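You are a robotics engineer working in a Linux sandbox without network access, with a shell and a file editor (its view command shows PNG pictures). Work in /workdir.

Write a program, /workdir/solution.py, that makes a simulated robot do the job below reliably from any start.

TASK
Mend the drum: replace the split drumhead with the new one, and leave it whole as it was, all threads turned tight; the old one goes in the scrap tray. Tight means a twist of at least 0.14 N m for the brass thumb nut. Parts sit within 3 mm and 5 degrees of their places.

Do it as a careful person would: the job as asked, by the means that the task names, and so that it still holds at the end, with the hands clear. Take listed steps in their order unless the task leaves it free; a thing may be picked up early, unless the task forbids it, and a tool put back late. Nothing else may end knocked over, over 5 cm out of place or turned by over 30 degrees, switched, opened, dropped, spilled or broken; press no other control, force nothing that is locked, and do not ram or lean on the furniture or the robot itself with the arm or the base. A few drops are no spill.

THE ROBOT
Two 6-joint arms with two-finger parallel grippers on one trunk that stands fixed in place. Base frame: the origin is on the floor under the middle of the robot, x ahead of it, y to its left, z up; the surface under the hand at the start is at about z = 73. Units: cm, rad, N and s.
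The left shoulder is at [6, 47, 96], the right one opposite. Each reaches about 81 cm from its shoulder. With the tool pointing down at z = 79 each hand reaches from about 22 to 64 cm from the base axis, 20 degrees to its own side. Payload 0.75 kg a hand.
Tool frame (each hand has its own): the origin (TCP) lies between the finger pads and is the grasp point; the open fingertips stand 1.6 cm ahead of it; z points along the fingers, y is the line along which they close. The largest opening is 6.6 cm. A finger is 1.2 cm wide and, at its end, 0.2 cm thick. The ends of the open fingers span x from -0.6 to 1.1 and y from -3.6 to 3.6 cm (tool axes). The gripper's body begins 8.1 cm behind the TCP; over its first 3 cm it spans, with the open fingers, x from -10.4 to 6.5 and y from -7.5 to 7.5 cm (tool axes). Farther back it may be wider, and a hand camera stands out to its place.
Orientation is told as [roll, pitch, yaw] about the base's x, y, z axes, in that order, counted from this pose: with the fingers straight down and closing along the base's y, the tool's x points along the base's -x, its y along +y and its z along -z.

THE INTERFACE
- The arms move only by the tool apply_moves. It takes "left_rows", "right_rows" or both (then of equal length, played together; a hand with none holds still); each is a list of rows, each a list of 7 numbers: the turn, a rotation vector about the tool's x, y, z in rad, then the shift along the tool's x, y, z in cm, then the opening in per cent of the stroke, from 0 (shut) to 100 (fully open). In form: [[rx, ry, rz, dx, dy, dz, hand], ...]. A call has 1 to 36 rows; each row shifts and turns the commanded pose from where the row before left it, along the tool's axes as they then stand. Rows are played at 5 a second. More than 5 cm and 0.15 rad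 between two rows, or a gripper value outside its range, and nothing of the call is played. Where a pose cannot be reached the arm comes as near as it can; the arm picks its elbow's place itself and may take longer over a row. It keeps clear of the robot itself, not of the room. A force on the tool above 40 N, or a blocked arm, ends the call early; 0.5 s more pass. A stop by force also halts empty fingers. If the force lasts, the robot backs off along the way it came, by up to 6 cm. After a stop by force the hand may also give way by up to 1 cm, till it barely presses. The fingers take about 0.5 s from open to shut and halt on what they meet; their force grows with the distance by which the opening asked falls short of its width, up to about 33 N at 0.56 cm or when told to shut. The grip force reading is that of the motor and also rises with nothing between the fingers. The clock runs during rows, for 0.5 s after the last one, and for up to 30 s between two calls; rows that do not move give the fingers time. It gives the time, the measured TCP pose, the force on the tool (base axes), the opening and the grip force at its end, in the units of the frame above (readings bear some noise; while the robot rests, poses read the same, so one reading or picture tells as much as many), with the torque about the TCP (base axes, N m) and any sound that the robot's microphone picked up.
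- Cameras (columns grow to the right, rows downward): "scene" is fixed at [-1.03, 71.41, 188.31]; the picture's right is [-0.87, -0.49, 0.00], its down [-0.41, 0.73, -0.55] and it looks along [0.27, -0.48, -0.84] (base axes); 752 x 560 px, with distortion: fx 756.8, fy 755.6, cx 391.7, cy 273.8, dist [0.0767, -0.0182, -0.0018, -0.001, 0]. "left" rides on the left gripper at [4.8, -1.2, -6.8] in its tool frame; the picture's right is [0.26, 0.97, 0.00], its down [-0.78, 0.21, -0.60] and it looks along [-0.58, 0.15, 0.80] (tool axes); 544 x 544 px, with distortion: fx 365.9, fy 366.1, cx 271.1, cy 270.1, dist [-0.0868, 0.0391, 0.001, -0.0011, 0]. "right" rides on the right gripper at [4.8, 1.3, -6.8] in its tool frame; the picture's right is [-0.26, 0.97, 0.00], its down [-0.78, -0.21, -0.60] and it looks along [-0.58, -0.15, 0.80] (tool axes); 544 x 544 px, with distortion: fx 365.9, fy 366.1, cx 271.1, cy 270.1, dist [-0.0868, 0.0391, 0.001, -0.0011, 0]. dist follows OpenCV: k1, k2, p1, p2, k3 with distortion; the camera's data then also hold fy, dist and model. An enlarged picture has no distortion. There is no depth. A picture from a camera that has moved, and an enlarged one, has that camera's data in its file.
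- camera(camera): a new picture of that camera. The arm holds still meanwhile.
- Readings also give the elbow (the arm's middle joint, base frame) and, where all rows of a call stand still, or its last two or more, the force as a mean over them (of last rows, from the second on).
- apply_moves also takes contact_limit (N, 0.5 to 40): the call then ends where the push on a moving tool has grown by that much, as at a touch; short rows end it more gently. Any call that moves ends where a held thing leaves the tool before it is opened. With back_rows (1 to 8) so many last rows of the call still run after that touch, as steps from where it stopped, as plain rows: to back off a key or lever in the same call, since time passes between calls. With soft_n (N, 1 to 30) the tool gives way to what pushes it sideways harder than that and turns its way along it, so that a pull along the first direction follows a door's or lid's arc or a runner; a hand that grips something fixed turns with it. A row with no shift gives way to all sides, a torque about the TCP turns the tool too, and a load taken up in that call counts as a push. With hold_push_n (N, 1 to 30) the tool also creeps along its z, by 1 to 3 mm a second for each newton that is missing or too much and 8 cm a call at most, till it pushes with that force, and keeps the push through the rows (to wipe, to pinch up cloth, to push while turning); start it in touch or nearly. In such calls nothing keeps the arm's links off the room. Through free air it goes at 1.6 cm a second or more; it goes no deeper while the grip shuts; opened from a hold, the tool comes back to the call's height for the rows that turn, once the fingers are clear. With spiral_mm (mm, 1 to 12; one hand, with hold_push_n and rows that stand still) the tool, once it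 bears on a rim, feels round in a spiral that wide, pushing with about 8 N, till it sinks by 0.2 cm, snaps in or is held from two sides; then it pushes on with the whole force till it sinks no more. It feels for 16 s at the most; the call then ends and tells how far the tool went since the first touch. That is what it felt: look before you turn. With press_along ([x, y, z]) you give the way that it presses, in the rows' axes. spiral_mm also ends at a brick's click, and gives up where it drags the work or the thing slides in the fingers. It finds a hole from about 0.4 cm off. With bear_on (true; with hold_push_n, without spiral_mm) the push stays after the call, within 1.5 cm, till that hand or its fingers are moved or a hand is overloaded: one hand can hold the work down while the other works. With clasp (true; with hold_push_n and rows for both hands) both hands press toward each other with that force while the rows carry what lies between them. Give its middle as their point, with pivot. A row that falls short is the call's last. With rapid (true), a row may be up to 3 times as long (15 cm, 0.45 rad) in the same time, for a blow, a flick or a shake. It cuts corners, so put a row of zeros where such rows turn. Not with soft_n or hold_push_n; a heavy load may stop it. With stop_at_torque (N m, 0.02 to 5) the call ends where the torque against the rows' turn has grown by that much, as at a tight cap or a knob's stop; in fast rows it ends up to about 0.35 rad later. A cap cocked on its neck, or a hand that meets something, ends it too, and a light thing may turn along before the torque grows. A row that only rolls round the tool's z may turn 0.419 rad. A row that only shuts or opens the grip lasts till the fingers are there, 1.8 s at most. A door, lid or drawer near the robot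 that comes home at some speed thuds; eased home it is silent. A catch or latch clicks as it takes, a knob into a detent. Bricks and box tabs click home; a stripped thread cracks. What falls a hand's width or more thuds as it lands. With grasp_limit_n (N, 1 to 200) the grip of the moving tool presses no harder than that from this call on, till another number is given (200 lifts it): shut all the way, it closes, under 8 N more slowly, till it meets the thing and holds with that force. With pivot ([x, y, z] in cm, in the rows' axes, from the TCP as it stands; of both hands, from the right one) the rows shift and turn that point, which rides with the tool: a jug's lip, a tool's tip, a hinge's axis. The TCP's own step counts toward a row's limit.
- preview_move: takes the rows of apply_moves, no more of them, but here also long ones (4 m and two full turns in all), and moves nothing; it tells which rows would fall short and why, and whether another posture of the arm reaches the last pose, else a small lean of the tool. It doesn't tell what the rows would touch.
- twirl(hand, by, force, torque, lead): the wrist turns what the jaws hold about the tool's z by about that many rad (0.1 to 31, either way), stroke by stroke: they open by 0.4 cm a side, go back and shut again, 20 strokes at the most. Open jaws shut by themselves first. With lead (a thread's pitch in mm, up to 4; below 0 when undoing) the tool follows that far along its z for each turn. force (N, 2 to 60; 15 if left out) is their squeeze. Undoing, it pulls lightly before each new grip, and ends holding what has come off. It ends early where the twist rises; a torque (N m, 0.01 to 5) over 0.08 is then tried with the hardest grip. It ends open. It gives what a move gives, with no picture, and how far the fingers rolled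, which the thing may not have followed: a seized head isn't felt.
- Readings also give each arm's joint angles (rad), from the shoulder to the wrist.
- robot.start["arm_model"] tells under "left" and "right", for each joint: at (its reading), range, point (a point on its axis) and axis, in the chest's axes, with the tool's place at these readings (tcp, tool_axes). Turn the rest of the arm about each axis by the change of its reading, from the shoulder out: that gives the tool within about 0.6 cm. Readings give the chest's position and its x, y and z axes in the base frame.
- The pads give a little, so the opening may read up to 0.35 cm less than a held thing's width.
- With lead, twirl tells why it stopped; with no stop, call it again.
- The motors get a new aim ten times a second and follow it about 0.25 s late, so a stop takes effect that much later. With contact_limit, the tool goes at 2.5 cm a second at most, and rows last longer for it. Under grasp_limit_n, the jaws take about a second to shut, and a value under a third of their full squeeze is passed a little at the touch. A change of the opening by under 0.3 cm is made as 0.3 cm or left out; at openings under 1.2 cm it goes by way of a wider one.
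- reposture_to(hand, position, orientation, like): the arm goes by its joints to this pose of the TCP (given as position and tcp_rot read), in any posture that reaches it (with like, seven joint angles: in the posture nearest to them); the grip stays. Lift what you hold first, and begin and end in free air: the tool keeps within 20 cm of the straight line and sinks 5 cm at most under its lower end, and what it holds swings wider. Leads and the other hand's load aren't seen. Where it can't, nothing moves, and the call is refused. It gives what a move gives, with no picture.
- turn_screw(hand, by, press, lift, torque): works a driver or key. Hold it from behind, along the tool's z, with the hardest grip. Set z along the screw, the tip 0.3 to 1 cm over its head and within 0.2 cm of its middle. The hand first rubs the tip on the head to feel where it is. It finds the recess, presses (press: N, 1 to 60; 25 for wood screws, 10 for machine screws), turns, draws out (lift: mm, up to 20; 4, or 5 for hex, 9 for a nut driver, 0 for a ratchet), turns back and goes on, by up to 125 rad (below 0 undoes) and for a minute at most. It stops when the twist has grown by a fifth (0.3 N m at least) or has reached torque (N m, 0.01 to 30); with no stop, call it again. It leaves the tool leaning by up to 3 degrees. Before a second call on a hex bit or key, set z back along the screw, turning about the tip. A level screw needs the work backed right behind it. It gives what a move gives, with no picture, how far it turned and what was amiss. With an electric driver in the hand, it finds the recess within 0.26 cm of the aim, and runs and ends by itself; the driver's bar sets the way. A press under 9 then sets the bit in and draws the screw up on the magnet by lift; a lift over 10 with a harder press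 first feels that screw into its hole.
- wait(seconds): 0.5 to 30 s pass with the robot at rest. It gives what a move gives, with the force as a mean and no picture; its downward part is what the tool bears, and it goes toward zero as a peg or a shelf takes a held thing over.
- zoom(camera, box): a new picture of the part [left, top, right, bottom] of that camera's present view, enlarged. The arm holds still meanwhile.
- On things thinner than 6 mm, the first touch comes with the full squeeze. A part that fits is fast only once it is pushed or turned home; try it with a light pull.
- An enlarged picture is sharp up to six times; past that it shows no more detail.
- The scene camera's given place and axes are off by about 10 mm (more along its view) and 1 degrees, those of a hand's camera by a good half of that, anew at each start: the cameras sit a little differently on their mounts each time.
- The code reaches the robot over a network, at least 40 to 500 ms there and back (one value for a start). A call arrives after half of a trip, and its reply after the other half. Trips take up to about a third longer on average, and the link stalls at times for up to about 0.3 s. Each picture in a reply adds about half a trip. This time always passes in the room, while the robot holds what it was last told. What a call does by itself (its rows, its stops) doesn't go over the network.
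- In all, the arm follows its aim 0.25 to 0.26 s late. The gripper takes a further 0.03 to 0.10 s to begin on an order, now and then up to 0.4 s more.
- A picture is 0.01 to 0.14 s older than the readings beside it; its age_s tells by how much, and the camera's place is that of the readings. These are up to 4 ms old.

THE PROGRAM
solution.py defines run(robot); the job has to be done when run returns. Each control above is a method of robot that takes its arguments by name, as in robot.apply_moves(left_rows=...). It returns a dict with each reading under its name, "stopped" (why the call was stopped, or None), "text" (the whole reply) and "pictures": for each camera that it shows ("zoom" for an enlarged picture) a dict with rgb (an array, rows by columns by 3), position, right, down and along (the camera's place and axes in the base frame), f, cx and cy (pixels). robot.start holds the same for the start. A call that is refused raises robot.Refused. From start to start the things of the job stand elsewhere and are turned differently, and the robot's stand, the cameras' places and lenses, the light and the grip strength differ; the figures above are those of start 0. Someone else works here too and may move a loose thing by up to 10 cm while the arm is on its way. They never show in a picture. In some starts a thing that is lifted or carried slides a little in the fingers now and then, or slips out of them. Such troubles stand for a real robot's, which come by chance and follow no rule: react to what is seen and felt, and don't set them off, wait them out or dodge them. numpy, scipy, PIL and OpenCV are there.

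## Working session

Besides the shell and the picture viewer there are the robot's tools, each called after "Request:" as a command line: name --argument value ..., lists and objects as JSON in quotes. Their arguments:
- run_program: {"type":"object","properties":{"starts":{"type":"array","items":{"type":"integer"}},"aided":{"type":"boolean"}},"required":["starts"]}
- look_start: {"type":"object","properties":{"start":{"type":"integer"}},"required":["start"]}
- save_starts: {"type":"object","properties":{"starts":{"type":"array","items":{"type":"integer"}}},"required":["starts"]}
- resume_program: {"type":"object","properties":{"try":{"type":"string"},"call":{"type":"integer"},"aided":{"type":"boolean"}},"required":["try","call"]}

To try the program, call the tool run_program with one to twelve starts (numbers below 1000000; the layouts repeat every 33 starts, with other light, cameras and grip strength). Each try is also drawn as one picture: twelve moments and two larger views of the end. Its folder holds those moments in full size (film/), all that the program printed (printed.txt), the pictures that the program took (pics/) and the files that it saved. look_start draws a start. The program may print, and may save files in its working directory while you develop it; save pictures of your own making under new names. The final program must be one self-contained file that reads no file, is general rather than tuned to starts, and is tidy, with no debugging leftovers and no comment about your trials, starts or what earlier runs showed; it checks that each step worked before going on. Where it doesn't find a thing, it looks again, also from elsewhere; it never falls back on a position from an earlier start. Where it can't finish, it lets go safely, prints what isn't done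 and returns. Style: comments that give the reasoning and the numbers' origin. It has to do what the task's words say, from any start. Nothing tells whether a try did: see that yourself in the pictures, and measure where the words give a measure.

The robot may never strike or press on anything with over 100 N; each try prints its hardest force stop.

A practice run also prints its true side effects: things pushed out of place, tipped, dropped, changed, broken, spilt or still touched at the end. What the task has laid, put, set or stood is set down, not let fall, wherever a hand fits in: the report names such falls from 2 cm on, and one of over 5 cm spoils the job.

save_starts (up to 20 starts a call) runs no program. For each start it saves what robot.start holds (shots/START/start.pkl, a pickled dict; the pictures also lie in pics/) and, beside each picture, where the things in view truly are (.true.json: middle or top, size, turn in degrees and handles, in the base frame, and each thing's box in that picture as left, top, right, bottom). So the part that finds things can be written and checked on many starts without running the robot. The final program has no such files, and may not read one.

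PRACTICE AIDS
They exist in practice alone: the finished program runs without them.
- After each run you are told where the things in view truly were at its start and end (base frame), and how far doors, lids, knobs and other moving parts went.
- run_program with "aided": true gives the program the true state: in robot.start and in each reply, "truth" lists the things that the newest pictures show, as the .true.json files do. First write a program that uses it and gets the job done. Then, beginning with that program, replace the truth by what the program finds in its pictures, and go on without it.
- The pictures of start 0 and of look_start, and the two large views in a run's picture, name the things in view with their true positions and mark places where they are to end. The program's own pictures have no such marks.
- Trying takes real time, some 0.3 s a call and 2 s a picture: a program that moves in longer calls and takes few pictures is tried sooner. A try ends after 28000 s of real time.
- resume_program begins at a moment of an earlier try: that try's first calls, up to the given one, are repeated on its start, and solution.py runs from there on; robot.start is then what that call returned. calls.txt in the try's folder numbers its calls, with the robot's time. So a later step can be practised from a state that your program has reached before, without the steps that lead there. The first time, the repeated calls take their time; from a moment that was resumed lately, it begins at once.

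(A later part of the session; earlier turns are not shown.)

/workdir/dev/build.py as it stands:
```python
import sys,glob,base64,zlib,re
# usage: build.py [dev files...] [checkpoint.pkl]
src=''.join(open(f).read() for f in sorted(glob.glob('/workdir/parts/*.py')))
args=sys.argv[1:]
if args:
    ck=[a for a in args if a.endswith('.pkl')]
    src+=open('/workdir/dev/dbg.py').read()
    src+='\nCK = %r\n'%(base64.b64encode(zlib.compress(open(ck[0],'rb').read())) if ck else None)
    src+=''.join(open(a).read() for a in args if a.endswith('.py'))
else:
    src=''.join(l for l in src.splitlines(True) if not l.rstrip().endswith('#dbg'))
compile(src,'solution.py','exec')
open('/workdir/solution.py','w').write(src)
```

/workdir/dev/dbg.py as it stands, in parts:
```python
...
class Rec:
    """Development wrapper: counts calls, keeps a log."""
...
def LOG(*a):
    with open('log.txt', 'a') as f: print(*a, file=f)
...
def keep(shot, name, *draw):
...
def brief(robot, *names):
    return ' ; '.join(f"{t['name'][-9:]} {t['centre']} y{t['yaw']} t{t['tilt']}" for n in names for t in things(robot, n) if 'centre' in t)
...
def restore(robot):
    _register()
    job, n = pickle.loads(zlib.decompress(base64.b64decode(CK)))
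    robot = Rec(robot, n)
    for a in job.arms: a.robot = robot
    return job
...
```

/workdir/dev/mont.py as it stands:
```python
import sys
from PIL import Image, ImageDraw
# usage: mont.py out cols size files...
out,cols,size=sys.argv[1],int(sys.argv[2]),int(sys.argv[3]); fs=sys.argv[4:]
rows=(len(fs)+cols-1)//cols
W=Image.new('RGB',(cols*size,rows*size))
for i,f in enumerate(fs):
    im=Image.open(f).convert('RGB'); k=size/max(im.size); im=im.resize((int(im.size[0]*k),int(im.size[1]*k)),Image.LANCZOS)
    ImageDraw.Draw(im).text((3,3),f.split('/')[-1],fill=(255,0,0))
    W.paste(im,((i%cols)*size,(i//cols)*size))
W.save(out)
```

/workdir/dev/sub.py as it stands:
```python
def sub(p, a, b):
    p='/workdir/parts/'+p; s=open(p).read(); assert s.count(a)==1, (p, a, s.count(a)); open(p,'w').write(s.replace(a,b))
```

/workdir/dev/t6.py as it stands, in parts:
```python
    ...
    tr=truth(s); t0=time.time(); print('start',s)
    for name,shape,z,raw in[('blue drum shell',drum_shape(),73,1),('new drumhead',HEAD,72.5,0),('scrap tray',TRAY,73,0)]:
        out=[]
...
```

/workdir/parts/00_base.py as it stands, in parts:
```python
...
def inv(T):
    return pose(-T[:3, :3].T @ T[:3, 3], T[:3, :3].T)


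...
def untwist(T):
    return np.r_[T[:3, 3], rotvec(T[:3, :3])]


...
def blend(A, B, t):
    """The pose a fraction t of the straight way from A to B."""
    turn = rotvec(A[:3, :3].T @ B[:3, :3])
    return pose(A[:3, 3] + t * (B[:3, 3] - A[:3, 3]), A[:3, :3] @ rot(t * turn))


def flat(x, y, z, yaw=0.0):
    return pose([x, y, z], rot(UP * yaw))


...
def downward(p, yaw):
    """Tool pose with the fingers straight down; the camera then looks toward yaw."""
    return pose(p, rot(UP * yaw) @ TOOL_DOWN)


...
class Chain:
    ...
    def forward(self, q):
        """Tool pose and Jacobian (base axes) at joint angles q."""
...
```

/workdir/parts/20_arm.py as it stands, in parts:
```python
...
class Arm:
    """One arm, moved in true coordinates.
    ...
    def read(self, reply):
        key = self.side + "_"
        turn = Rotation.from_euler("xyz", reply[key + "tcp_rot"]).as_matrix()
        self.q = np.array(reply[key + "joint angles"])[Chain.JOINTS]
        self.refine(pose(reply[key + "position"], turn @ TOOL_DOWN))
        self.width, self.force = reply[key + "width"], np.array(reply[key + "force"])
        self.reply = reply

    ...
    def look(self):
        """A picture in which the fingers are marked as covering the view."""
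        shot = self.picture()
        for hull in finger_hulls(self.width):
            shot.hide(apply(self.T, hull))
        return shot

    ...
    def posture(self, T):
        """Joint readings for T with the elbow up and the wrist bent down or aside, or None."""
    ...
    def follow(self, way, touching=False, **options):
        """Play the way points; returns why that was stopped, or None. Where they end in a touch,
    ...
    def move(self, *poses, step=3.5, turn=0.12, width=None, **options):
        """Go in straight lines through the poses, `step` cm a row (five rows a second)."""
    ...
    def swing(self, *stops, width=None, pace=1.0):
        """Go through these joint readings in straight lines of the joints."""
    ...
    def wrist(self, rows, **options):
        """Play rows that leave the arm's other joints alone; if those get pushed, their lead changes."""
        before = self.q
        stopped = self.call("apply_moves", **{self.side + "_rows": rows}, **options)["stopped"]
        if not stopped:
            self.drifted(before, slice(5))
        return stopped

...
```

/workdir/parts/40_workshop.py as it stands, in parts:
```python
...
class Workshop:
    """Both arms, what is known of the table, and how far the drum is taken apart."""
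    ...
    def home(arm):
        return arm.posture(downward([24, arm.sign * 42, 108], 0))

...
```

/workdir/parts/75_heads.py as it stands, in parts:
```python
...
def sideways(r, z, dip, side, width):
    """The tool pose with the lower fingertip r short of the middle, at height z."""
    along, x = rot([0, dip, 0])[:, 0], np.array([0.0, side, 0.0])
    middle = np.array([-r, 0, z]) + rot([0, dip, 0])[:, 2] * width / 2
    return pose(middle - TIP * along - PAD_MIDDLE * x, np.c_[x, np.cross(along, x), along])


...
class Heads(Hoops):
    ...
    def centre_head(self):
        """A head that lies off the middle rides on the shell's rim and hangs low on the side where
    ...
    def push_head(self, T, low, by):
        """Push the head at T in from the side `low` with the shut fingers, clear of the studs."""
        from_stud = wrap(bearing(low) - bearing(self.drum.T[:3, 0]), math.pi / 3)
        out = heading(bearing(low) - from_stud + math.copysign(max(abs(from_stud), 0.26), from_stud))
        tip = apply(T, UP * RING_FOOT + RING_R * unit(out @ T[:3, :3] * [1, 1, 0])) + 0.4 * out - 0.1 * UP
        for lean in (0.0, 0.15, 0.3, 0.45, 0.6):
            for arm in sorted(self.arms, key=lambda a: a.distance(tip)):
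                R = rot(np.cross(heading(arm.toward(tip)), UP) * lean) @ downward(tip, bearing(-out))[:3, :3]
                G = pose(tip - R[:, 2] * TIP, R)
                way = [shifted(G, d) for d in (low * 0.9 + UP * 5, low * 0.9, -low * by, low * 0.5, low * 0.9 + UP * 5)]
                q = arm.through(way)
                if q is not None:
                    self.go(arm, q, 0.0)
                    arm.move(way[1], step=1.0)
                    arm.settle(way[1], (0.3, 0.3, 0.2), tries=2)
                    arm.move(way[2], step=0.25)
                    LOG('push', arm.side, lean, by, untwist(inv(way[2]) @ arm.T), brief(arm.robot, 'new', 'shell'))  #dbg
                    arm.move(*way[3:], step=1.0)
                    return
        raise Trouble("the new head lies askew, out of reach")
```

```bash
cd /workdir && grep -v -e settled -e '^go' -e ^plan runs/027_start11/log.txt | sed 's/rum shell/S/' | cut -c1-230 | tail -28
```

```text
[6] lifted 1.21  drumhead [46.4, -32.4, 82.5] y-91.0 t20 ;  drumhead [56.5, 28.2, 74.1] y44.0 t0 ; S [44.4, -0.4, 76.2] y15.0 t0 ; oden rest [47.0, -32.1, 75.5] y-92.0 t0
watch 31 0.25 19.021921269373383
== checkpoint 474 t 970.7 head over drum
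[7] head seen 0.9065934065934066 0.9206349206349206 126 [-1.391  0.091 -1.031 -0.002  0.123  0.   ]  drumhead [44.7, -0.1, 82.6] y-57.0 t20 ; S [44.4, -0.4, 76.2] y15.0 t0
off [-0.787  0.105  0.136]
[8] seat 0 1.25 [ 0.278 -0.423  0.27   0.02   0.002  0.002]  drumhead [44.9, 1.1, 79.4] y-57.0 t14 ; S [44.4, -0.4, 76.2] y15.0 t0
[9] seat 1 1.33 [-0.177 -0.215  0.269  0.004 -0.001  0.   ]  drumhead [44.4, 0.0, 79.5] y-57.0 t12 ; S [44.4, -0.4, 76.2] y15.0 t0
[10] seat 2 4.56 [-0.23  -0.114  0.145 -0.006 -0.007 -0.003]  drumhead [44.4, -0.5, 78.9] y-58.0 t7 ; S [44.4, -0.5, 76.2] y15.0 t0
[11] seat 3 4.45 [ 0.339 -2.127 -0.527  0.034  0.005 -0.009]  drumhead [44.8, -0.1, 78.9] y-57.0 t7 ; S [44.8, -0.3, 76.2] y17.0 t0
[12] seat 4 4.25 [ 0.21  -2.488  0.175  0.045  0.015 -0.021]  drumhead [44.6, -2.9, 80.8] y-57.0 t7 ; S [44.6, -2.8, 78.0] y16.0 t15
== checkpoint 494 t 994.9 head laid
[13] locate new head 0.99 159 [-1.358  5.791  0.685  0.122  0.01   0.001]
centre 0.12282884205740978 [44.796 -5.559 79.342]  drumhead [44.4, -5.7, 78.8] y-59.0 t7 ; S [44.3, -6.5, 76.2] y14.0 t0
[14] shell 0.8636363636363636 66 [44.605 -6.39  73.   ] [0.17  0.985 0.   ]
push left 0.15 1.2520509707036256 [ 0.512  0.333 -0.154 -0.003  0.004 -0.004]  drumhead [44.3, -6.7, 78.0] y-61.0 t0 ; S [44.3, -6.6, 76.2] y14.0 t0
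[15] locate new head 0.93 172 [-0.126 -0.015  0.689  0.11   0.015 -0.   ]
centre 0.11083904423534965 [44.828 -5.789 79.354]  drumhead [44.5, -5.9, 78.8] y-55.0 t6 ; S [44.3, -6.6, 76.2] y14.0 t0
[16] shell 0.8773584905660378 106 [44.644 -6.513 73.015] [0.155 0.988 0.   ]
push left 0.15 1.143571258871305 [ 0.405  0.414 -0.117 -0.004  0.007 -0.011]  drumhead [44.4, -6.9, 78.0] y-56.0 t0 ; S [44.4, -6.7, 76.2] y13.0 t0
[17] locate new head 0.89 180 [-0.164  0.206  0.526  0.087  0.025  0.   ]
centre 0.09075357062403486 [44.749 -6.24  79.203]  drumhead [44.4, -6.4, 78.6] y-51.0 t5 ; S [44.4, -6.7, 76.2] y13.0 t0
[18] shell 0.8645833333333334 96 [44.68  -6.669 73.   ] [0.013 1.    0.   ]
push left 0.15 0.8294091116714235 [ 0.394  0.344 -0.079  0.002  0.009 -0.006]  drumhead [44.4, -7.0, 78.0] y-53.0 t0 ; S [44.4, -6.9, 76.2] y13.0 t0
[19] locate new head 0.99 180 [-0.156  0.104 -0.075  0.005 -0.003  0.   ]
centre 0.006060802985588394 [44.822 -6.788 78.624]  drumhead [44.5, -6.9, 78.0] y-49.0 t0 ; S [44.4, -6.9, 76.2] y13.0 t0
== checkpoint 522 t 1074.4 new head on
[20] locate drum 0.92 276 [-0.149  0.106 -0.071  0.004 -0.004 -0.002]
 drumhead [44.5, -6.9, 78.0] y-49.0 t0 ; S [44.4, -6.9, 76.2] y13.0 t0
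```

```bash
cd /workdir && python3 - <<'EOF'
exec(open('/workdir/dev/sub.py').read())
sub('75_heads.py','''                    arm.move(*way[3:], step=1.0)
''','''                    keep(arm.look(), 'push')  #dbg
                    for t in (0.15, 0.3, 0.5, 0.75, 1):  #dbg
                        arm.move(blend(way[2], way[3], t), step=1.0); keep(arm.look(), 'push'); LOG('   back', t, untwist(inv(way[2]) @ arm.T), brief(arm.robot, 'new', 'shell'))  #dbg
                    for t in (0.2, 0.5, 1):  #dbg
                        arm.move(blend(way[3], way[4], t), step=1.0); keep(arm.look(), 'push'); LOG('   up', t, untwist(inv(way[2]) @ arm.T), brief(arm.robot, 'new', 'shell'))  #dbg
''')
EOF
cat > dev/e17.py <<'EOF'
class Job(Heads): pass
def run(robot):
    job = restore(robot); robot = job.arms[0].robot
    job.centre_head()
EOF
python3 dev/build.py dev/e17.py runs/027_start11/ck0494.pkl
```

```text
(no output)
```

Request:
resume_program --try "027_start11" --call 494 --aided true

```text
start 11: the program ran to its end; ended at 1044 s after 28 calls; force stops 0; side effects: none; picture: runs/028_start11/film.png
truly, at the start (base frame, cm): blue drum shell middle [47.5, -3.8, 76.2], turned -132.0 degrees; drum hoop middle [47.5, -3.8, 79.0], turned -132.0 degrees; new drumhead middle [47.0, -32.1, 77.5], turned -92.0 degrees; brass thumb nut middle [45.4, -14.0, 79.5], turned -132.0 degrees; brass thumb nut middle [55.3, -10.8, 79.5], turned -132.0 degrees; brass thumb nut middle [57.4, -0.6, 79.5], turned -132.0 degrees; brass thumb nut middle [49.6, 6.3, 79.5], turned -132.0 degrees; brass thumb nut middle [39.8, 3.1, 79.5], turned -132.0 degrees; brass thumb nut middle [37.6, -7.1, 79.5], turned -132.0 degrees; split drumhead middle [47.5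, -3.8, 78.0], turned -132.0 degrees; drum scrap top [55.7, 29.8, 73.4], turned -92.0 degrees
truly, at the end (base frame, cm): blue drum shell middle [44.3, -6.8, 76.2], turned 13.0 degrees; drum hoop middle [46.4, -58.8, 73.9], turned -51.0 degrees; new drumhead middle [44.3, -6.9, 78.0], turned -54.0 degrees; brass thumb nut middle [43.6, -18.9, 74.2], turned -42.0 degrees; brass thumb nut middle [43.1, 14.6, 74.2], turned 7.0 degrees; brass thumb nut middle [32.9, 10.2, 74.2], turned 85.0 degrees; brass thumb nut middle [35.4, -15.1, 74.2], turned 68.0 degrees; brass thumb nut middle [33.0, 4.1, 74.2], turned -41.0 degrees; brass thumb nut middle [32.6, -10.0, 74.2], turned -96.0 degrees; split drumhead middle [56.5, 28.2, 74.1], turned 44.0 degrees; drum scrap top [55.7, 29.8, 73.4], turned -92.0 degrees; round wooden rest middle [47.0, -32.1, 75.5], turned -92.0 degrees; drum leaflet middle [79.4, -10.2, 86.3], turned -100.0 degrees
```

```bash
cd /workdir && grep -v -e '^go' -e ^plan runs/028_start11/log.txt | sed 's/rum shell/S/' | cut -c1-230 | tail -28; cd runs/028_start11;  python3 ../../dev/mont.py ../../dev/m0.png 3 500 k003_push.jpg k006_push.jpg k009_push.jpg
```

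```text
[1] locate new head 0.99 159 [-1.349  5.824  0.676  0.123  0.011  0.001]
centre 0.12324860282190732 [44.776 -5.586 79.332]  drumhead [44.4, -5.7, 78.8] y-59.0 t7 ; S [44.3, -6.5, 76.2] y14.0 t0
[2] shell 0.9090909090909091 66 [44.601 -6.521 73.   ] [0.165 0.986 0.   ]
   settled 0 [-0.352 -0.319 -0.539  0.     0.022  0.014]
push left 0.15 1.3517611845994129 [ 0.569  0.411 -0.186 -0.005  0.007 -0.011]  drumhead [44.3, -6.8, 78.0] y-61.0 t0 ; S [44.3, -6.7, 76.2] y13.0 t0
[3] [4]    back 0.15 [ 0.408  0.457 -0.152 -0.011 -0.003 -0.   ]  drumhead [44.3, -6.9, 78.0] y-61.0 t0 ; S [44.3, -6.8, 76.2] y13.0 t0
[5]    back 0.3 [ 0.415  0.202 -0.146 -0.002 -0.004 -0.003]  drumhead [44.3, -6.9, 78.2] y-59.0 t2 ; S [44.3, -6.8, 76.2] y13.0 t0
[6]    back 0.5 [ 0.834 -0.785  0.603  0.016  0.008  0.013]  drumhead [44.9, -5.3, 81.7] y-47.0 t33 ; S [44.3, -6.8, 76.2] y13.0 t0
[7]    back 0.75 [ 1.052 -0.487  0.154  0.007  0.002  0.014]  drumhead [44.3, -6.9, 78.0] y-54.0 t0 ; S [44.3, -6.8, 76.2] y13.0 t0
[8]    back 1 [ 1.931  0.089 -0.165 -0.004  0.    -0.005]  drumhead [44.3, -6.9, 78.0] y-54.0 t0 ; S [44.3, -6.8, 76.2] y13.0 t0
[9]    up 0.2 [ 1.882  0.14  -1.17   0.003  0.005 -0.005]  drumhead [44.3, -6.9, 78.0] y-54.0 t0 ; S [44.3, -6.8, 76.2] y13.0 t0
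[10]    up 0.5 [ 1.654  0.377 -2.953 -0.004 -0.003  0.001]  drumhead [44.3, -6.9, 78.0] y-54.0 t0 ; S [44.3, -6.8, 76.2] y13.0 t0
[11]    up 1 [ 1.745  0.591 -5.326  0.003  0.003  0.002]  drumhead [44.3, -6.9, 78.0] y-54.0 t0 ; S [44.3, -6.8, 76.2] y13.0 t0
[12] locate new head 0.97 180 [-0.142  0.315 -0.074  0.005 -0.002  0.   ]
centre 0.005353219951450055 [44.67  -6.84  78.625]  drumhead [44.3, -6.9, 78.0] y-54.0 t0 ; S [44.3, -6.8, 76.2] y13.0 t0
```

View /workdir/dev/m0.png

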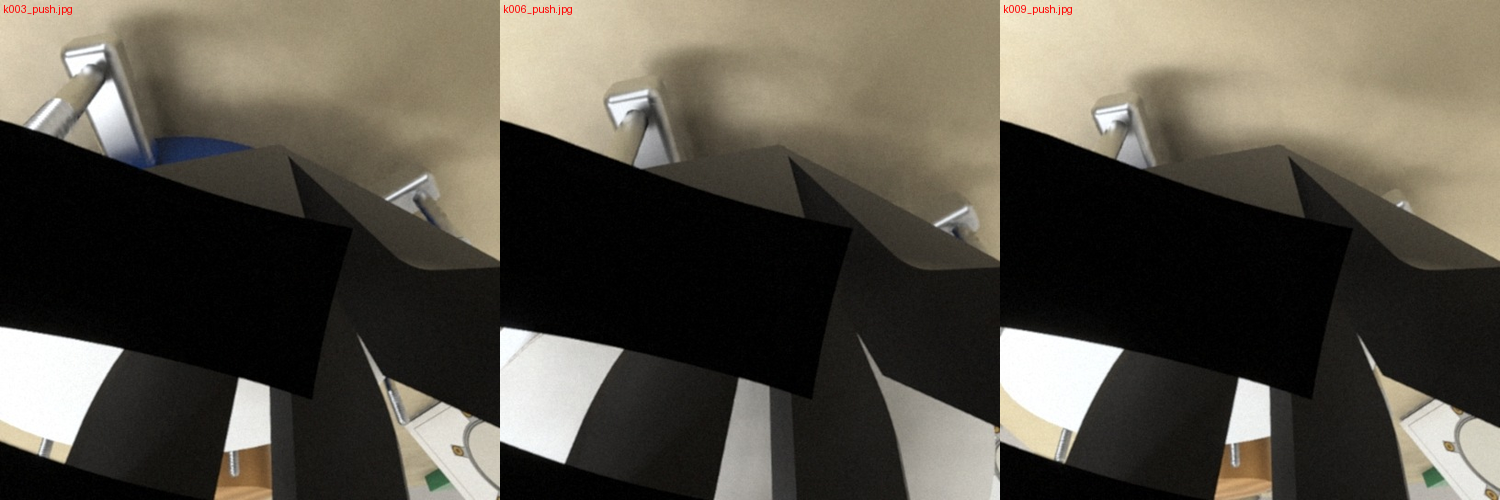

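```bash
cd /workdir && cat > dev/e18.py <<'EOF'
def run(robot):
    robot = Rec(robot); rng = np.random.default_rng(1); data = []
    arms = [Arm(robot, s, robot.start) for s in ('left', 'right')]
    for arm in arms: arm.swing(Workshop.home(arm))
    def tau(arm):
        J = arm.chain.forward(arm.q)[1]
        return J.T @ np.r_[arm.force / 100, arm.reply[arm.side + '_moment']]
    for arm in arms:
        s = arm.sign
        for T in (downward([42, s * 8, 88], -s * .8), downward([36, s * 45, 88], 0), flat(42, 0, 85, -s * 1.5) @ sideways(8, 5, .5, 1, 3)):
            q = arm.posture(T); arm.swing(q)
            for i in range(22):
                d = rng.choice([-1, 0, 1, 1, -1], 6) * rng.choice([.003, .006, .012, .03])
                d[np.abs(arm.q + d - q) > .06] *= -1
                q0, t0, l0 = arm.q, tau(arm), arm.lead.copy()
                arm.follow([arm.q + d / 2, arm.q + d] if i % 2 else [arm.q + d])
                row = [q0, t0, d + arm.lead - l0, d, arm.q, tau(arm)]
                arm.wrist([[0.0] * 6 + [arm.opening]] * 2)
                data.append((arm.side, *row, arm.q, tau(arm)))
        arm.swing(Workshop.home(arm))
    pickle.dump(data, open('sys.pkl', 'wb'))
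EOF
python3 dev/build.py dev/e18.py
```

```text
(no output)
```

Request:
run_program --starts '[11,3]' --aided true

```text
start 11: the program ran to its end; ended at 367 s after 274 calls; force stops 0; side effects: none; picture: runs/029_start11/film.png
truly, at the start (base frame, cm): blue drum shell middle [47.5, -3.8, 76.2], turned -132.0 degrees; drum hoop middle [47.5, -3.8, 79.0], turned -132.0 degrees; new drumhead middle [47.0, -32.1, 77.5], turned -92.0 degrees; brass thumb nut middle [45.4, -14.0, 79.5], turned -132.0 degrees; brass thumb nut middle [55.3, -10.8, 79.5], turned -132.0 degrees; brass thumb nut middle [57.4, -0.6, 79.5], turned -132.0 degrees; brass thumb nut middle [49.6, 6.3, 79.5], turned -132.0 degrees; brass thumb nut middle [39.8, 3.1, 79.5], turned -132.0 degrees; brass thumb nut middle [37.6, -7.1, 79.5], turned -132.0 degrees; split drumhead middle [47.5, -3.8, 78.0], turned -132.0 degrees; drum scrap top [55.7, 29.8, 73.4], turned -92.0 degrees
truly, at the end (base frame, cm): blue drum shell middle [47.5, -3.8, 76.2], turned -132.0 degrees; drum hoop middle [47.5, -3.8, 79.0], turned -132.0 degrees; new drumhead middle [47.0, -32.1, 77.5], turned -92.0 degrees; brass thumb nut middle [45.4, -14.0, 79.5], turned -132.0 degrees; brass thumb nut middle [55.3, -10.8, 79.5], turned -132.0 degrees; brass thumb nut middle [57.4, -0.6, 79.5], turned -132.0 degrees; brass thumb nut middle [49.6, 6.3, 79.5], turned -132.0 degrees; brass thumb nut middle [39.8, 3.1, 79.5], turned -132.0 degrees; brass thumb nut middle [37.6, -7.1, 79.5], turned -132.0 degrees; split drumhead middle [47.5, -3.8, 78.0], turned -132.0 degrees; drum scrap top [55.7, 29.8, 73.4], turned -92.0 degrees

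start 3: the program ran to its end; ended at 329 s after 274 calls; force stops 0; side effects: none; picture: runs/029_start3/film.png
truly, at the start (base frame, cm): blue drum shell middle [44.1, -7.5, 76.2], turned -86.0 degrees; drum hoop middle [44.1, -7.5, 79.0], turned -86.0 degrees; new drumhead middle [37.9, -32.6, 77.5], turned -115.0 degrees; brass thumb nut middle [49.9, -16.1, 79.5], turned -86.0 degrees; brass thumb nut middle [54.4, -6.8, 79.5], turned -86.0 degrees; brass thumb nut middle [48.6, 1.8, 79.5], turned -86.0 degrees; brass thumb nut middle [38.2, 1.1, 79.5], turned -86.0 degrees; brass thumb nut middle [33.7, -8.2, 79.5], turned -86.0 degrees; brass thumb nut middle [39.5, -16.9, 79.5], turned -86.0 degrees; split drumhead middle [44.1, -7.5, 78.0], turned -86.0 degrees; drum scrap top [38.0, 30.3, 73.4], turned -92.0 degrees; scrap tray middle [38.0, 30.3, 74.4], turned -92.0 degrees
truly, at the end (base frame, cm): blue drum shell middle [44.1, -7.5, 76.2], turned -86.0 degrees; drum hoop middle [44.1, -7.5, 79.0], turned -86.0 degrees; new drumhead middle [37.9, -32.6, 77.5], turned -115.0 degrees; brass thumb nut middle [49.9, -16.1, 79.5], turned -86.0 degrees; brass thumb nut middle [54.4, -6.8, 79.5], turned -86.0 degrees; brass thumb nut middle [48.6, 1.8, 79.5], turned -86.0 degrees; brass thumb nut middle [38.2, 1.1, 79.5], turned -86.0 degrees; brass thumb nut middle [33.7, -8.2, 79.5], turned -86.0 degrees; brass thumb nut middle [39.5, -16.9, 79.5], turned -86.0 degrees; split drumhead middle [44.1, -7.5, 78.0], turned -86.0 degrees; drum scrap top [38.0, 30.3, 73.4], turned -92.0 degrees; scrap tray middle [38.0, 30.3, 74.4], turned -92.0 degrees
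```

```bash
cd /workdir && ls && wc -l parts/*.py dev/*.py | tail -60 && cat parts/00_base.py parts/10_vision.py
```

```text
dev
parts
pics
runs
shots
solution.py
start0
    72 parts/18_bench.py
   233 parts/20_arm.py
    66 parts/30_calib.py
   215 parts/40_workshop.py
   104 parts/50_shift.py
   173 parts/60_nuts.py
    68 parts/70_hoop.py
   231 parts/75_heads.py
    64 dev/arm1.py
    13 dev/build.py
    17 dev/ck.py
    15 dev/col.py
    59 dev/dbg.py
    26 dev/dims.py
     5 dev/e10.py
    28 dev/e11.py
    10 dev/e12.py
    30 dev/e13.py
    25 dev/e14.py
     8 dev/e15.py
     6 dev/e16.py
     4 dev/e17.py
    21 dev/e18.py
    35 dev/exp1.py
    40 dev/exp2.py
    14 dev/exp3.py
    25 dev/exp4.py
    20 dev/exp5.py
    13 dev/exp6.py
    32 dev/exp7.py
    20 dev/exp8.py
    19 dev/exp9.py
    19 dev/expu.py
    58 dev/fing.py
    31 dev/fit1.py
    26 dev/kcal.py
    24 dev/kin.py
    15 dev/lib.py
    32 dev/lib0.py
    11 dev/mont.py
    11 dev/plot.py
     2 dev/sub.py
    14 dev/summ.py
    20 dev/t1.py
    19 dev/t10.py
     9 dev/t11.py
    10 dev/t12.py
    11 dev/t13.py
     9 dev/t2.py
    23 dev/t3.py
    18 dev/t4.py
     9 dev/t5.py
    15 dev/t6.py
     9 dev/t7.py
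     6 dev/t8.py
    16 dev/t9.py
    18 dev/tips.py
    22 dev/top.py
   110 dev/vis1.py
  2882 total
import math

import cv2
import numpy as np
from scipy.optimize import least_squares
from scipy.spatial.transform import Rotation

UP = np.array([0.0, 0.0, 1.0])
TOOL_DOWN = np.diag([-1.0, 1.0, -1.0])  # tool axes at roll = pitch = yaw = 0
STROKE = 6.6                            # largest opening, cm


def rot(v):
    """Rotation matrix of a rotation vector."""
    return cv2.Rodrigues(np.asarray(v, float))[0]


def rotvec(R):
    return Rotation.from_matrix(R).as_rotvec()


def pose(p=(0, 0, 0), R=None):
    T = np.eye(4)
    T[:3, 3] = p
    if R is not None:
        T[:3, :3] = R
    return T


def inv(T):
    return pose(-T[:3, :3].T @ T[:3, 3], T[:3, :3].T)


def apply(T, P):
    return np.asarray(P, float) @ T[:3, :3].T + T[:3, 3]


def twist(x):
    """Small pose change from six numbers: shift, then rotation vector."""
    return pose(x[:3], rot(x[3:6]))


def untwist(T):
    return np.r_[T[:3, 3], rotvec(T[:3, :3])]


def shifted(T, d):
    return pose(T[:3, 3] + d, T[:3, :3])


def blend(A, B, t):
    """The pose a fraction t of the straight way from A to B."""
    turn = rotvec(A[:3, :3].T @ B[:3, :3])
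    return pose(A[:3, 3] + t * (B[:3, 3] - A[:3, 3]), A[:3, :3] @ rot(t * turn))


def flat(x, y, z, yaw=0.0):
    return pose([x, y, z], rot(UP * yaw))


def levelled(T, z):
    return flat(T[0, 3], T[1, 3], z, bearing(T[:3, 0]))


def lean_of(T):
    """The angle between a pose's z axis and the vertical."""
    return math.acos(min(1.0, abs(T[2, 2])))


def downward(p, yaw):
    """Tool pose with the fingers straight down; the camera then looks toward yaw."""
    return pose(p, rot(UP * yaw) @ TOOL_DOWN)


def heading(a):
    return np.array([math.cos(a), math.sin(a), 0.0])


def bearing(v):
    return math.atan2(v[1], v[0])


def wrap(a, period=2 * math.pi):
    return (a + period / 2) % period - period / 2


def norm(v):
    return float(np.linalg.norm(v))


def unit(v):
    return v / (np.linalg.norm(v, axis=-1, keepdims=True) + 1e-12)


class Chain:
    """Kinematics of one arm from the robot's own arm model."""

    JOINTS = [0, 1, 3, 4, 5, 6]  # the model's third joint is a dummy

    def __init__(self, model, chest):
        j = self.JOINTS
        self.rest = np.array(model["at"])[j]
        self.points = np.array(model["point"])[j] + chest
        self.axes = unit(np.array(model["axis"])[j])
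        self.limits = np.array(model["range"])[j]
        self.tool = pose(np.array(model["tcp"]) + chest,
                         Rotation.from_matrix(np.array(model["tool_axes"]).T).as_matrix())
        self.shoulder = self.points[1]

    def forward(self, q):
        """Tool pose and Jacobian (base axes) at joint angles q."""
        R, t = np.eye(3), np.zeros(3)
        axes, points = np.empty((6, 3)), np.empty((6, 3))
        for i in range(6):
            axes[i], points[i] = R @ self.axes[i], R @ self.points[i] + t
            R = R @ rot(self.axes[i] * (q[i] - self.rest[i]))
            t = points[i] - R @ self.points[i]
        T = pose(t, R) @ self.tool
        return T, np.vstack([np.cross(axes, T[:3, 3] - points).T, axes.T])

    def inverse(self, T, q):
        """Joint angles near q for the tool pose T, or None."""
        q = np.array(q, float)
        for _ in range(40):
            now, J = self.forward(q)
            e = np.r_[T[:3, 3] - now[:3, 3], 20 * rotvec(T[:3, :3] @ now[:3, :3].T)]
            if norm(e) < 2e-3:
                return q
            J[3:] *= 20
            d = np.linalg.solve(J.T @ J + 1e-2 * np.eye(6), J.T @ e)
            q += d * min(1.0, 0.4 / np.abs(d).max())
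        return None


# ---------------------------------------------------------------- pictures

class Shot:
    """A picture with its camera pose and two feature planes: brightness and warmth.

    Warmth, (R - B) / (R + B), hardly depends on shading: brass is about 0.42, the table
    0.13, steel and the new head 0, the shell -0.3.
    """

    def __init__(self, picture):
        self.rgb = picture["rgb"]
        self.height, self.width = self.rgb.shape[:2]
        self.focal = np.array([picture["f"], picture.get("fy", picture["f"])])
        self.centre = np.array([picture["cx"], picture["cy"]])
        self.lens = np.array(picture.get("dist", np.zeros(5)), float)
        axes = np.array([picture["right"], picture["down"], picture["along"]]).T
        self.T = pose(picture["position"], Rotation.from_matrix(axes).as_matrix())
        x = cv2.GaussianBlur(self.rgb.astype(np.float32), (0, 0), 0.8)
        self.light = np.sqrt(x.mean(2) / 64)
        self.warmth = (x[..., 0] - x[..., 2]) / (x[..., 0] + x[..., 2] + 30)
        self.planes = np.dstack([self.light, self.warmth])
        self.hidden = np.zeros((self.height, self.width), np.uint8)

    def project(self, X):
        """Pixels of points in the camera's frame."""
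        n = np.clip(X[..., :2] / np.maximum(X[..., 2:], 0.5), -1.5, 1.5)
        x, y = n[..., 0], n[..., 1]
        k1, k2, p1, p2 = self.lens[:4]
        r = x * x + y * y
        g = 1 + r * (k1 + k2 * r)
        return np.stack([x * g + 2 * p1 * x * y + p2 * (r + 2 * x * x),
                         y * g + p1 * (r + 2 * y * y) + 2 * p2 * x * y], -1) * self.focal + self.centre

    def pixels(self, P):
        return self.project(apply(inv(self.T), P))

    def on_plane(self, uv, z):
        """Where the rays of these pixels meet the level plane at height z."""
        K = np.array([[self.focal[0], 0, self.centre[0]], [0, self.focal[1], self.centre[1]], [0, 0, 1]])
        n = cv2.undistortPoints(np.asarray(uv, float).reshape(-1, 1, 2), K, self.lens)[:, 0]
        rays = np.c_[n, np.ones(len(n))] @ self.T[:3, :3].T
        return self.T[:3, 3] + rays * ((z - self.T[2, 3]) / np.minimum(rays[:, 2:], -1e-3))

    def shows(self, uv):
        i = np.round(uv).astype(int)
        u, v = i[..., 0], i[..., 1]
        inside = (u >= 2) & (v >= 2) & (u < self.width - 2) & (v < self.height - 2)
        return inside & (self.hidden[np.clip(v, 0, self.height - 1), np.clip(u, 0, self.width - 1)] == 0)

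    def hide(self, P, margin=4):
        """Mark the convex hull of these points as covering the view."""
        X = apply(inv(self.T), P)
        X = X[X[:, 2] > 1.0]
        if len(X) > 2:
            hull = cv2.convexHull(np.round(self.project(X)).astype(np.int32))
            cv2.fillConvexPoly(self.hidden, hull, 1)
            cv2.polylines(self.hidden, [hull], True, 1, 2 * margin + 1)


# What an edge has on its inner side; it decides which change across the edge counts.
ANY, BRASS, BLUE, DARK, LIGHT = range(5)


class Outline:
    """The edges of a thing as seen from `eye`, and the solids that may cover them."""

    def __init__(self, eye):
        self.eye = eye
        self.edges, self.tubes, self.boxes = [], [], []
        self.detail = 2 if 0 < eye[2] < 23 else 1  # from close by, edges are longer in the picture

    def add(self, P, along, outward, kind):
        self.edges.append([P, np.broadcast_to(along, P.shape), np.broadcast_to(outward, P.shape),
                           np.broadcast_to(kind, len(P))])

    def circle(self, c, r, z, n, kind=ANY, facing=0):
        """A level circle; facing = 1 keeps only the arc toward the eye, -1 the arc away."""
        a = (np.arange(n * self.detail) + 0.5) * 2 * math.pi / (n * self.detail)
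        e = np.c_[np.cos(a), np.sin(a), 0 * a]
        P = e * r + [c[0], c[1], z]
        keep = ((self.eye - P) * e).sum(1) * facing >= 0
        self.add(P, np.cross(UP, e), e, np.where(keep, kind, -1))

    def flanks(self, c, r, z0, z1, n, kind=ANY):
        """The two silhouette lines of an upright cylinder."""
        v = self.eye[:2] - c[:2]
        half = math.acos(min(1.0, r / (norm(v) + 1e-9)))
        for a in (bearing(v) + half, bearing(v) - half):
            foot = heading(a) * r + [c[0], c[1], 0]
            self.line(foot + UP * z0, foot + UP * z1, n, heading(a), kind if half > 0 else -1)

    def line(self, A, B, n, outward, kind=ANY):
        t = (np.arange(n * self.detail) + 0.5) / (n * self.detail)
        self.add(A + t[:, None] * (B - A), unit(B - A), outward, kind)

    def in_sight(self, P):
        """Which points no solid covers; solids are shrunk a little so that their own edges pass."""
        e = 0.03
        d = unit(self.eye - P)
        d = np.where(np.abs(d) < 1e-6, 1e-6, d)
        clear = np.ones(len(P), bool)
        for c, inner, outer, z0, z1 in self.tubes:
            ta, tb = (z0 + e - P[:, 2]) / d[:, 2], (z1 - e - P[:, 2]) / d[:, 2]
            t0, t1 = np.maximum(np.minimum(ta, tb), 0), np.maximum(ta, tb)
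            o, v = P[:, :2] - c[:2], d[:, :2]
            nearest = np.clip(-(o * v).sum(1) / (v * v).sum(1), t0, t1)
            r0, r1, rn = (np.linalg.norm(o + t[:, None] * v, axis=1) for t in (t0, t1, nearest))
            clear &= ~((t1 > t0) & (rn < outer - e) & (np.maximum(r0, r1) > inner + e))
        for yaw, low, high in self.boxes:
            R = rot(UP * yaw)
            o, v = P @ R, d @ R
            v = np.where(np.abs(v) < 1e-6, 1e-6, v)
            ta, tb = (np.array(low) + e - o) / v, (np.array(high) - e - o) / v
            clear &= np.maximum(np.minimum(ta, tb).max(1), 0) >= np.maximum(ta, tb).min(1)
        return clear


def edge_samples(shot, outline_of, T, cover=None):
    """The visible edge points of a thing at pose T: pixels, normals in the picture, kinds, and
    how far each moves along its normal for a twist of the thing about its own origin."""
    C = inv(shot.T) @ T
    outline = outline_of(inv(C)[:3, 3])
    P, along, outward, kind = (np.concatenate(x) for x in zip(*outline.edges))
    X = apply(C, P)
    keep = (kind >= 0) & (X[:, 2] > 2) & shot.shows(shot.project(X))
    keep[keep] = outline.in_sight(P[keep])
    if cover is not None:
        cover_of, at = cover
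        keep[keep] = cover_of(apply(inv(at), shot.T[:3, 3])).in_sight(apply(inv(at) @ T, P[keep]))
    P, X, along, outward, kind = P[keep], X[keep], along[keep], outward[keep], kind[keep]
    uv = shot.project(X)
    G = np.stack([(shot.project(X + 0.01 * C[:3, i]) - uv) / 0.01 for i in range(3)], -1)
    normal = unit(np.einsum("nij,nj->ni", G, along)[:, ::-1] * [1, -1])
    a = np.einsum("ni,nij->nj", normal, G)
    sign = np.where((a * outward).sum(1) < 0, -1.0, 1.0)[:, None]
    return uv, normal * sign, kind, np.c_[a, np.cross(P, a)] * sign


def edge_strength(shot, uv, normal, kind, reach):
    """Edge strength (0 to 1) at each pixel step within `reach` along each normal."""
    steps = np.arange(-reach - 1, reach + 2)
    grid = (uv[:, None] + steps[None, :, None] * normal[:, None]).astype(np.float32)
    aside = (normal[:, None, ::-1] * [1, -1]).astype(np.float32)
    v = sum(cv2.remap(shot.planes, grid + j * aside, None, cv2.INTER_LINEAR,
                      borderMode=cv2.BORDER_REPLICATE) for j in (-1, 0, 1)) / 3
    slope = (v[:, 2:] - v[:, :-2]) / 2
    light, warmth, k = slope[..., 0], slope[..., 1], kind[:, None]
    s = np.select([k == ANY, k == BRASS, k == BLUE, k == DARK, k == LIGHT],
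                  [np.hypot(light, 1.5 * warmth), -warmth, warmth, light, -light])
    s = np.maximum(s, 0) * shot.shows(grid[:, 1:-1])
    return s / (s + 0.03)  # 0.03 a pixel is a clear edge; glints count for little more


class Fit:
    """A fitted pose, the share of its edges that were found, and its information matrix."""

    def __init__(self, T, share=0.0, count=0, information=None):
        self.T, self.share, self.count, self.information = T, share, count, information


def fit_edges(shots, outline_of, T, spread, reaches=(12, 6, 4), prior=None, cover=None):
    """Move the pose T until the thing's outline lies on the edges in the shots.

    `spread` is the prior's standard deviation for each part of the twist. Each point is drawn
    softly toward all edges near it, over a shrinking range, so a wrong neighbour seldom wins.
    """
    prior = T if prior is None else prior
    stiffness = np.diag(1 / np.array(spread, float) ** 2)
    for reach in reaches:
        parts = []
        for shot in shots:
            uv, normal, kind, J = edge_samples(shot, outline_of, T, cover)
            if len(uv):
                parts.append((edge_strength(shot, uv, normal, kind, reach + 2), kind, J))
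        if sum(len(p[1]) for p in parts) < 8:
            return Fit(T)
        s, kind, J = (np.concatenate(x) for x in zip(*parts))
        left, mid, right = s[:, :-2], s[:, 1:-1], s[:, 2:]
        peak = (mid >= left) & (mid > right) & (mid > 0.21)
        place = np.arange(-reach - 1, reach + 2) + peak * 0.5 * (left - right) / np.minimum(
            left - 2 * mid + right, -1e-9)
        trust = np.where(kind == ANY, 1.0, 2.0)
        strength = peak * mid * trust[:, None]
        x0, x = untwist(inv(prior) @ T), np.zeros(6)
        for sigma in np.geomspace(reach / 2, max(reach / 8, 0.8), 8):
            gap = place - (J @ x)[:, None]
            w = strength * np.exp(-0.5 * (gap / sigma) ** 2)
            total = w.sum(1)
            pull = (w * gap).sum(1) / (total + 1e-9)
            # Neighbouring points err alike, so each counts as if it were three sigma uncertain.
            weight = trust * total / (total + 0.15) / (3 * sigma) ** 2
            H = (J.T * weight) @ J
            x += np.linalg.solve(H + stiffness, J.T @ (weight * pull) - stiffness @ (x0 + x))
        T = T @ twist(x)
    return Fit(T, float((total > 0.15).mean()), len(total), H)


def search_edges(shots, outline_of, T, twists, blur=2.0, cover=None):
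    """Of many small twists of T, the one that puts most of the outline on edges."""
    score = np.zeros(len(twists))
    for shot in shots:
        uv, normal, kind, J = edge_samples(shot, outline_of, T, cover)
        if not len(uv):
            continue
        moves = np.round(twists @ J.T).astype(np.int32)
        reach = int(min(np.abs(moves).max() + 1, 120))
        s = edge_strength(shot, uv, normal, kind, reach).astype(np.float32)
        s = cv2.GaussianBlur(s * s, (0, 0), sigmaX=blur, sigmaY=0.01)
        s = (s - s.mean(1, keepdims=True)) * np.where(kind == ANY, 1, 2)[:, None]
        score += s[np.arange(len(uv)), np.clip(moves + reach, 0, 2 * reach)].sum(1)
    return T @ twist(twists[score.argmax()])


def lattice(*ranges):
    """All twists on a grid; each range is (half width, step), or None for a part held at zero."""
    axes = [np.zeros(1) if r is None else np.arange(-r[0], r[0] + r[1] / 2, r[1]) for r in ranges]
    axes += [np.zeros(1)] * (6 - len(axes))
    return np.stack(np.meshgrid(*axes), -1).reshape(-1, 6)


def brass_spots(shot):
    """Middle pixel and area of each brass-coloured patch."""
    table = np.percentile(shot.warmth[shot.light > 1.0], 75) if (shot.light > 1.0).any() else 0.13
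    mask = (shot.warmth > np.clip(table, 0.08, 0.2) + 0.16) & (shot.light > 0.6) & (shot.hidden == 0)
    mask = cv2.morphologyEx(mask.astype(np.uint8), cv2.MORPH_OPEN, np.ones((3, 3), np.uint8))
    _, _, stats, middles = cv2.connectedComponentsWithStats(mask)
    return middles[1:], stats[1:, cv2.CC_STAT_AREA]
```

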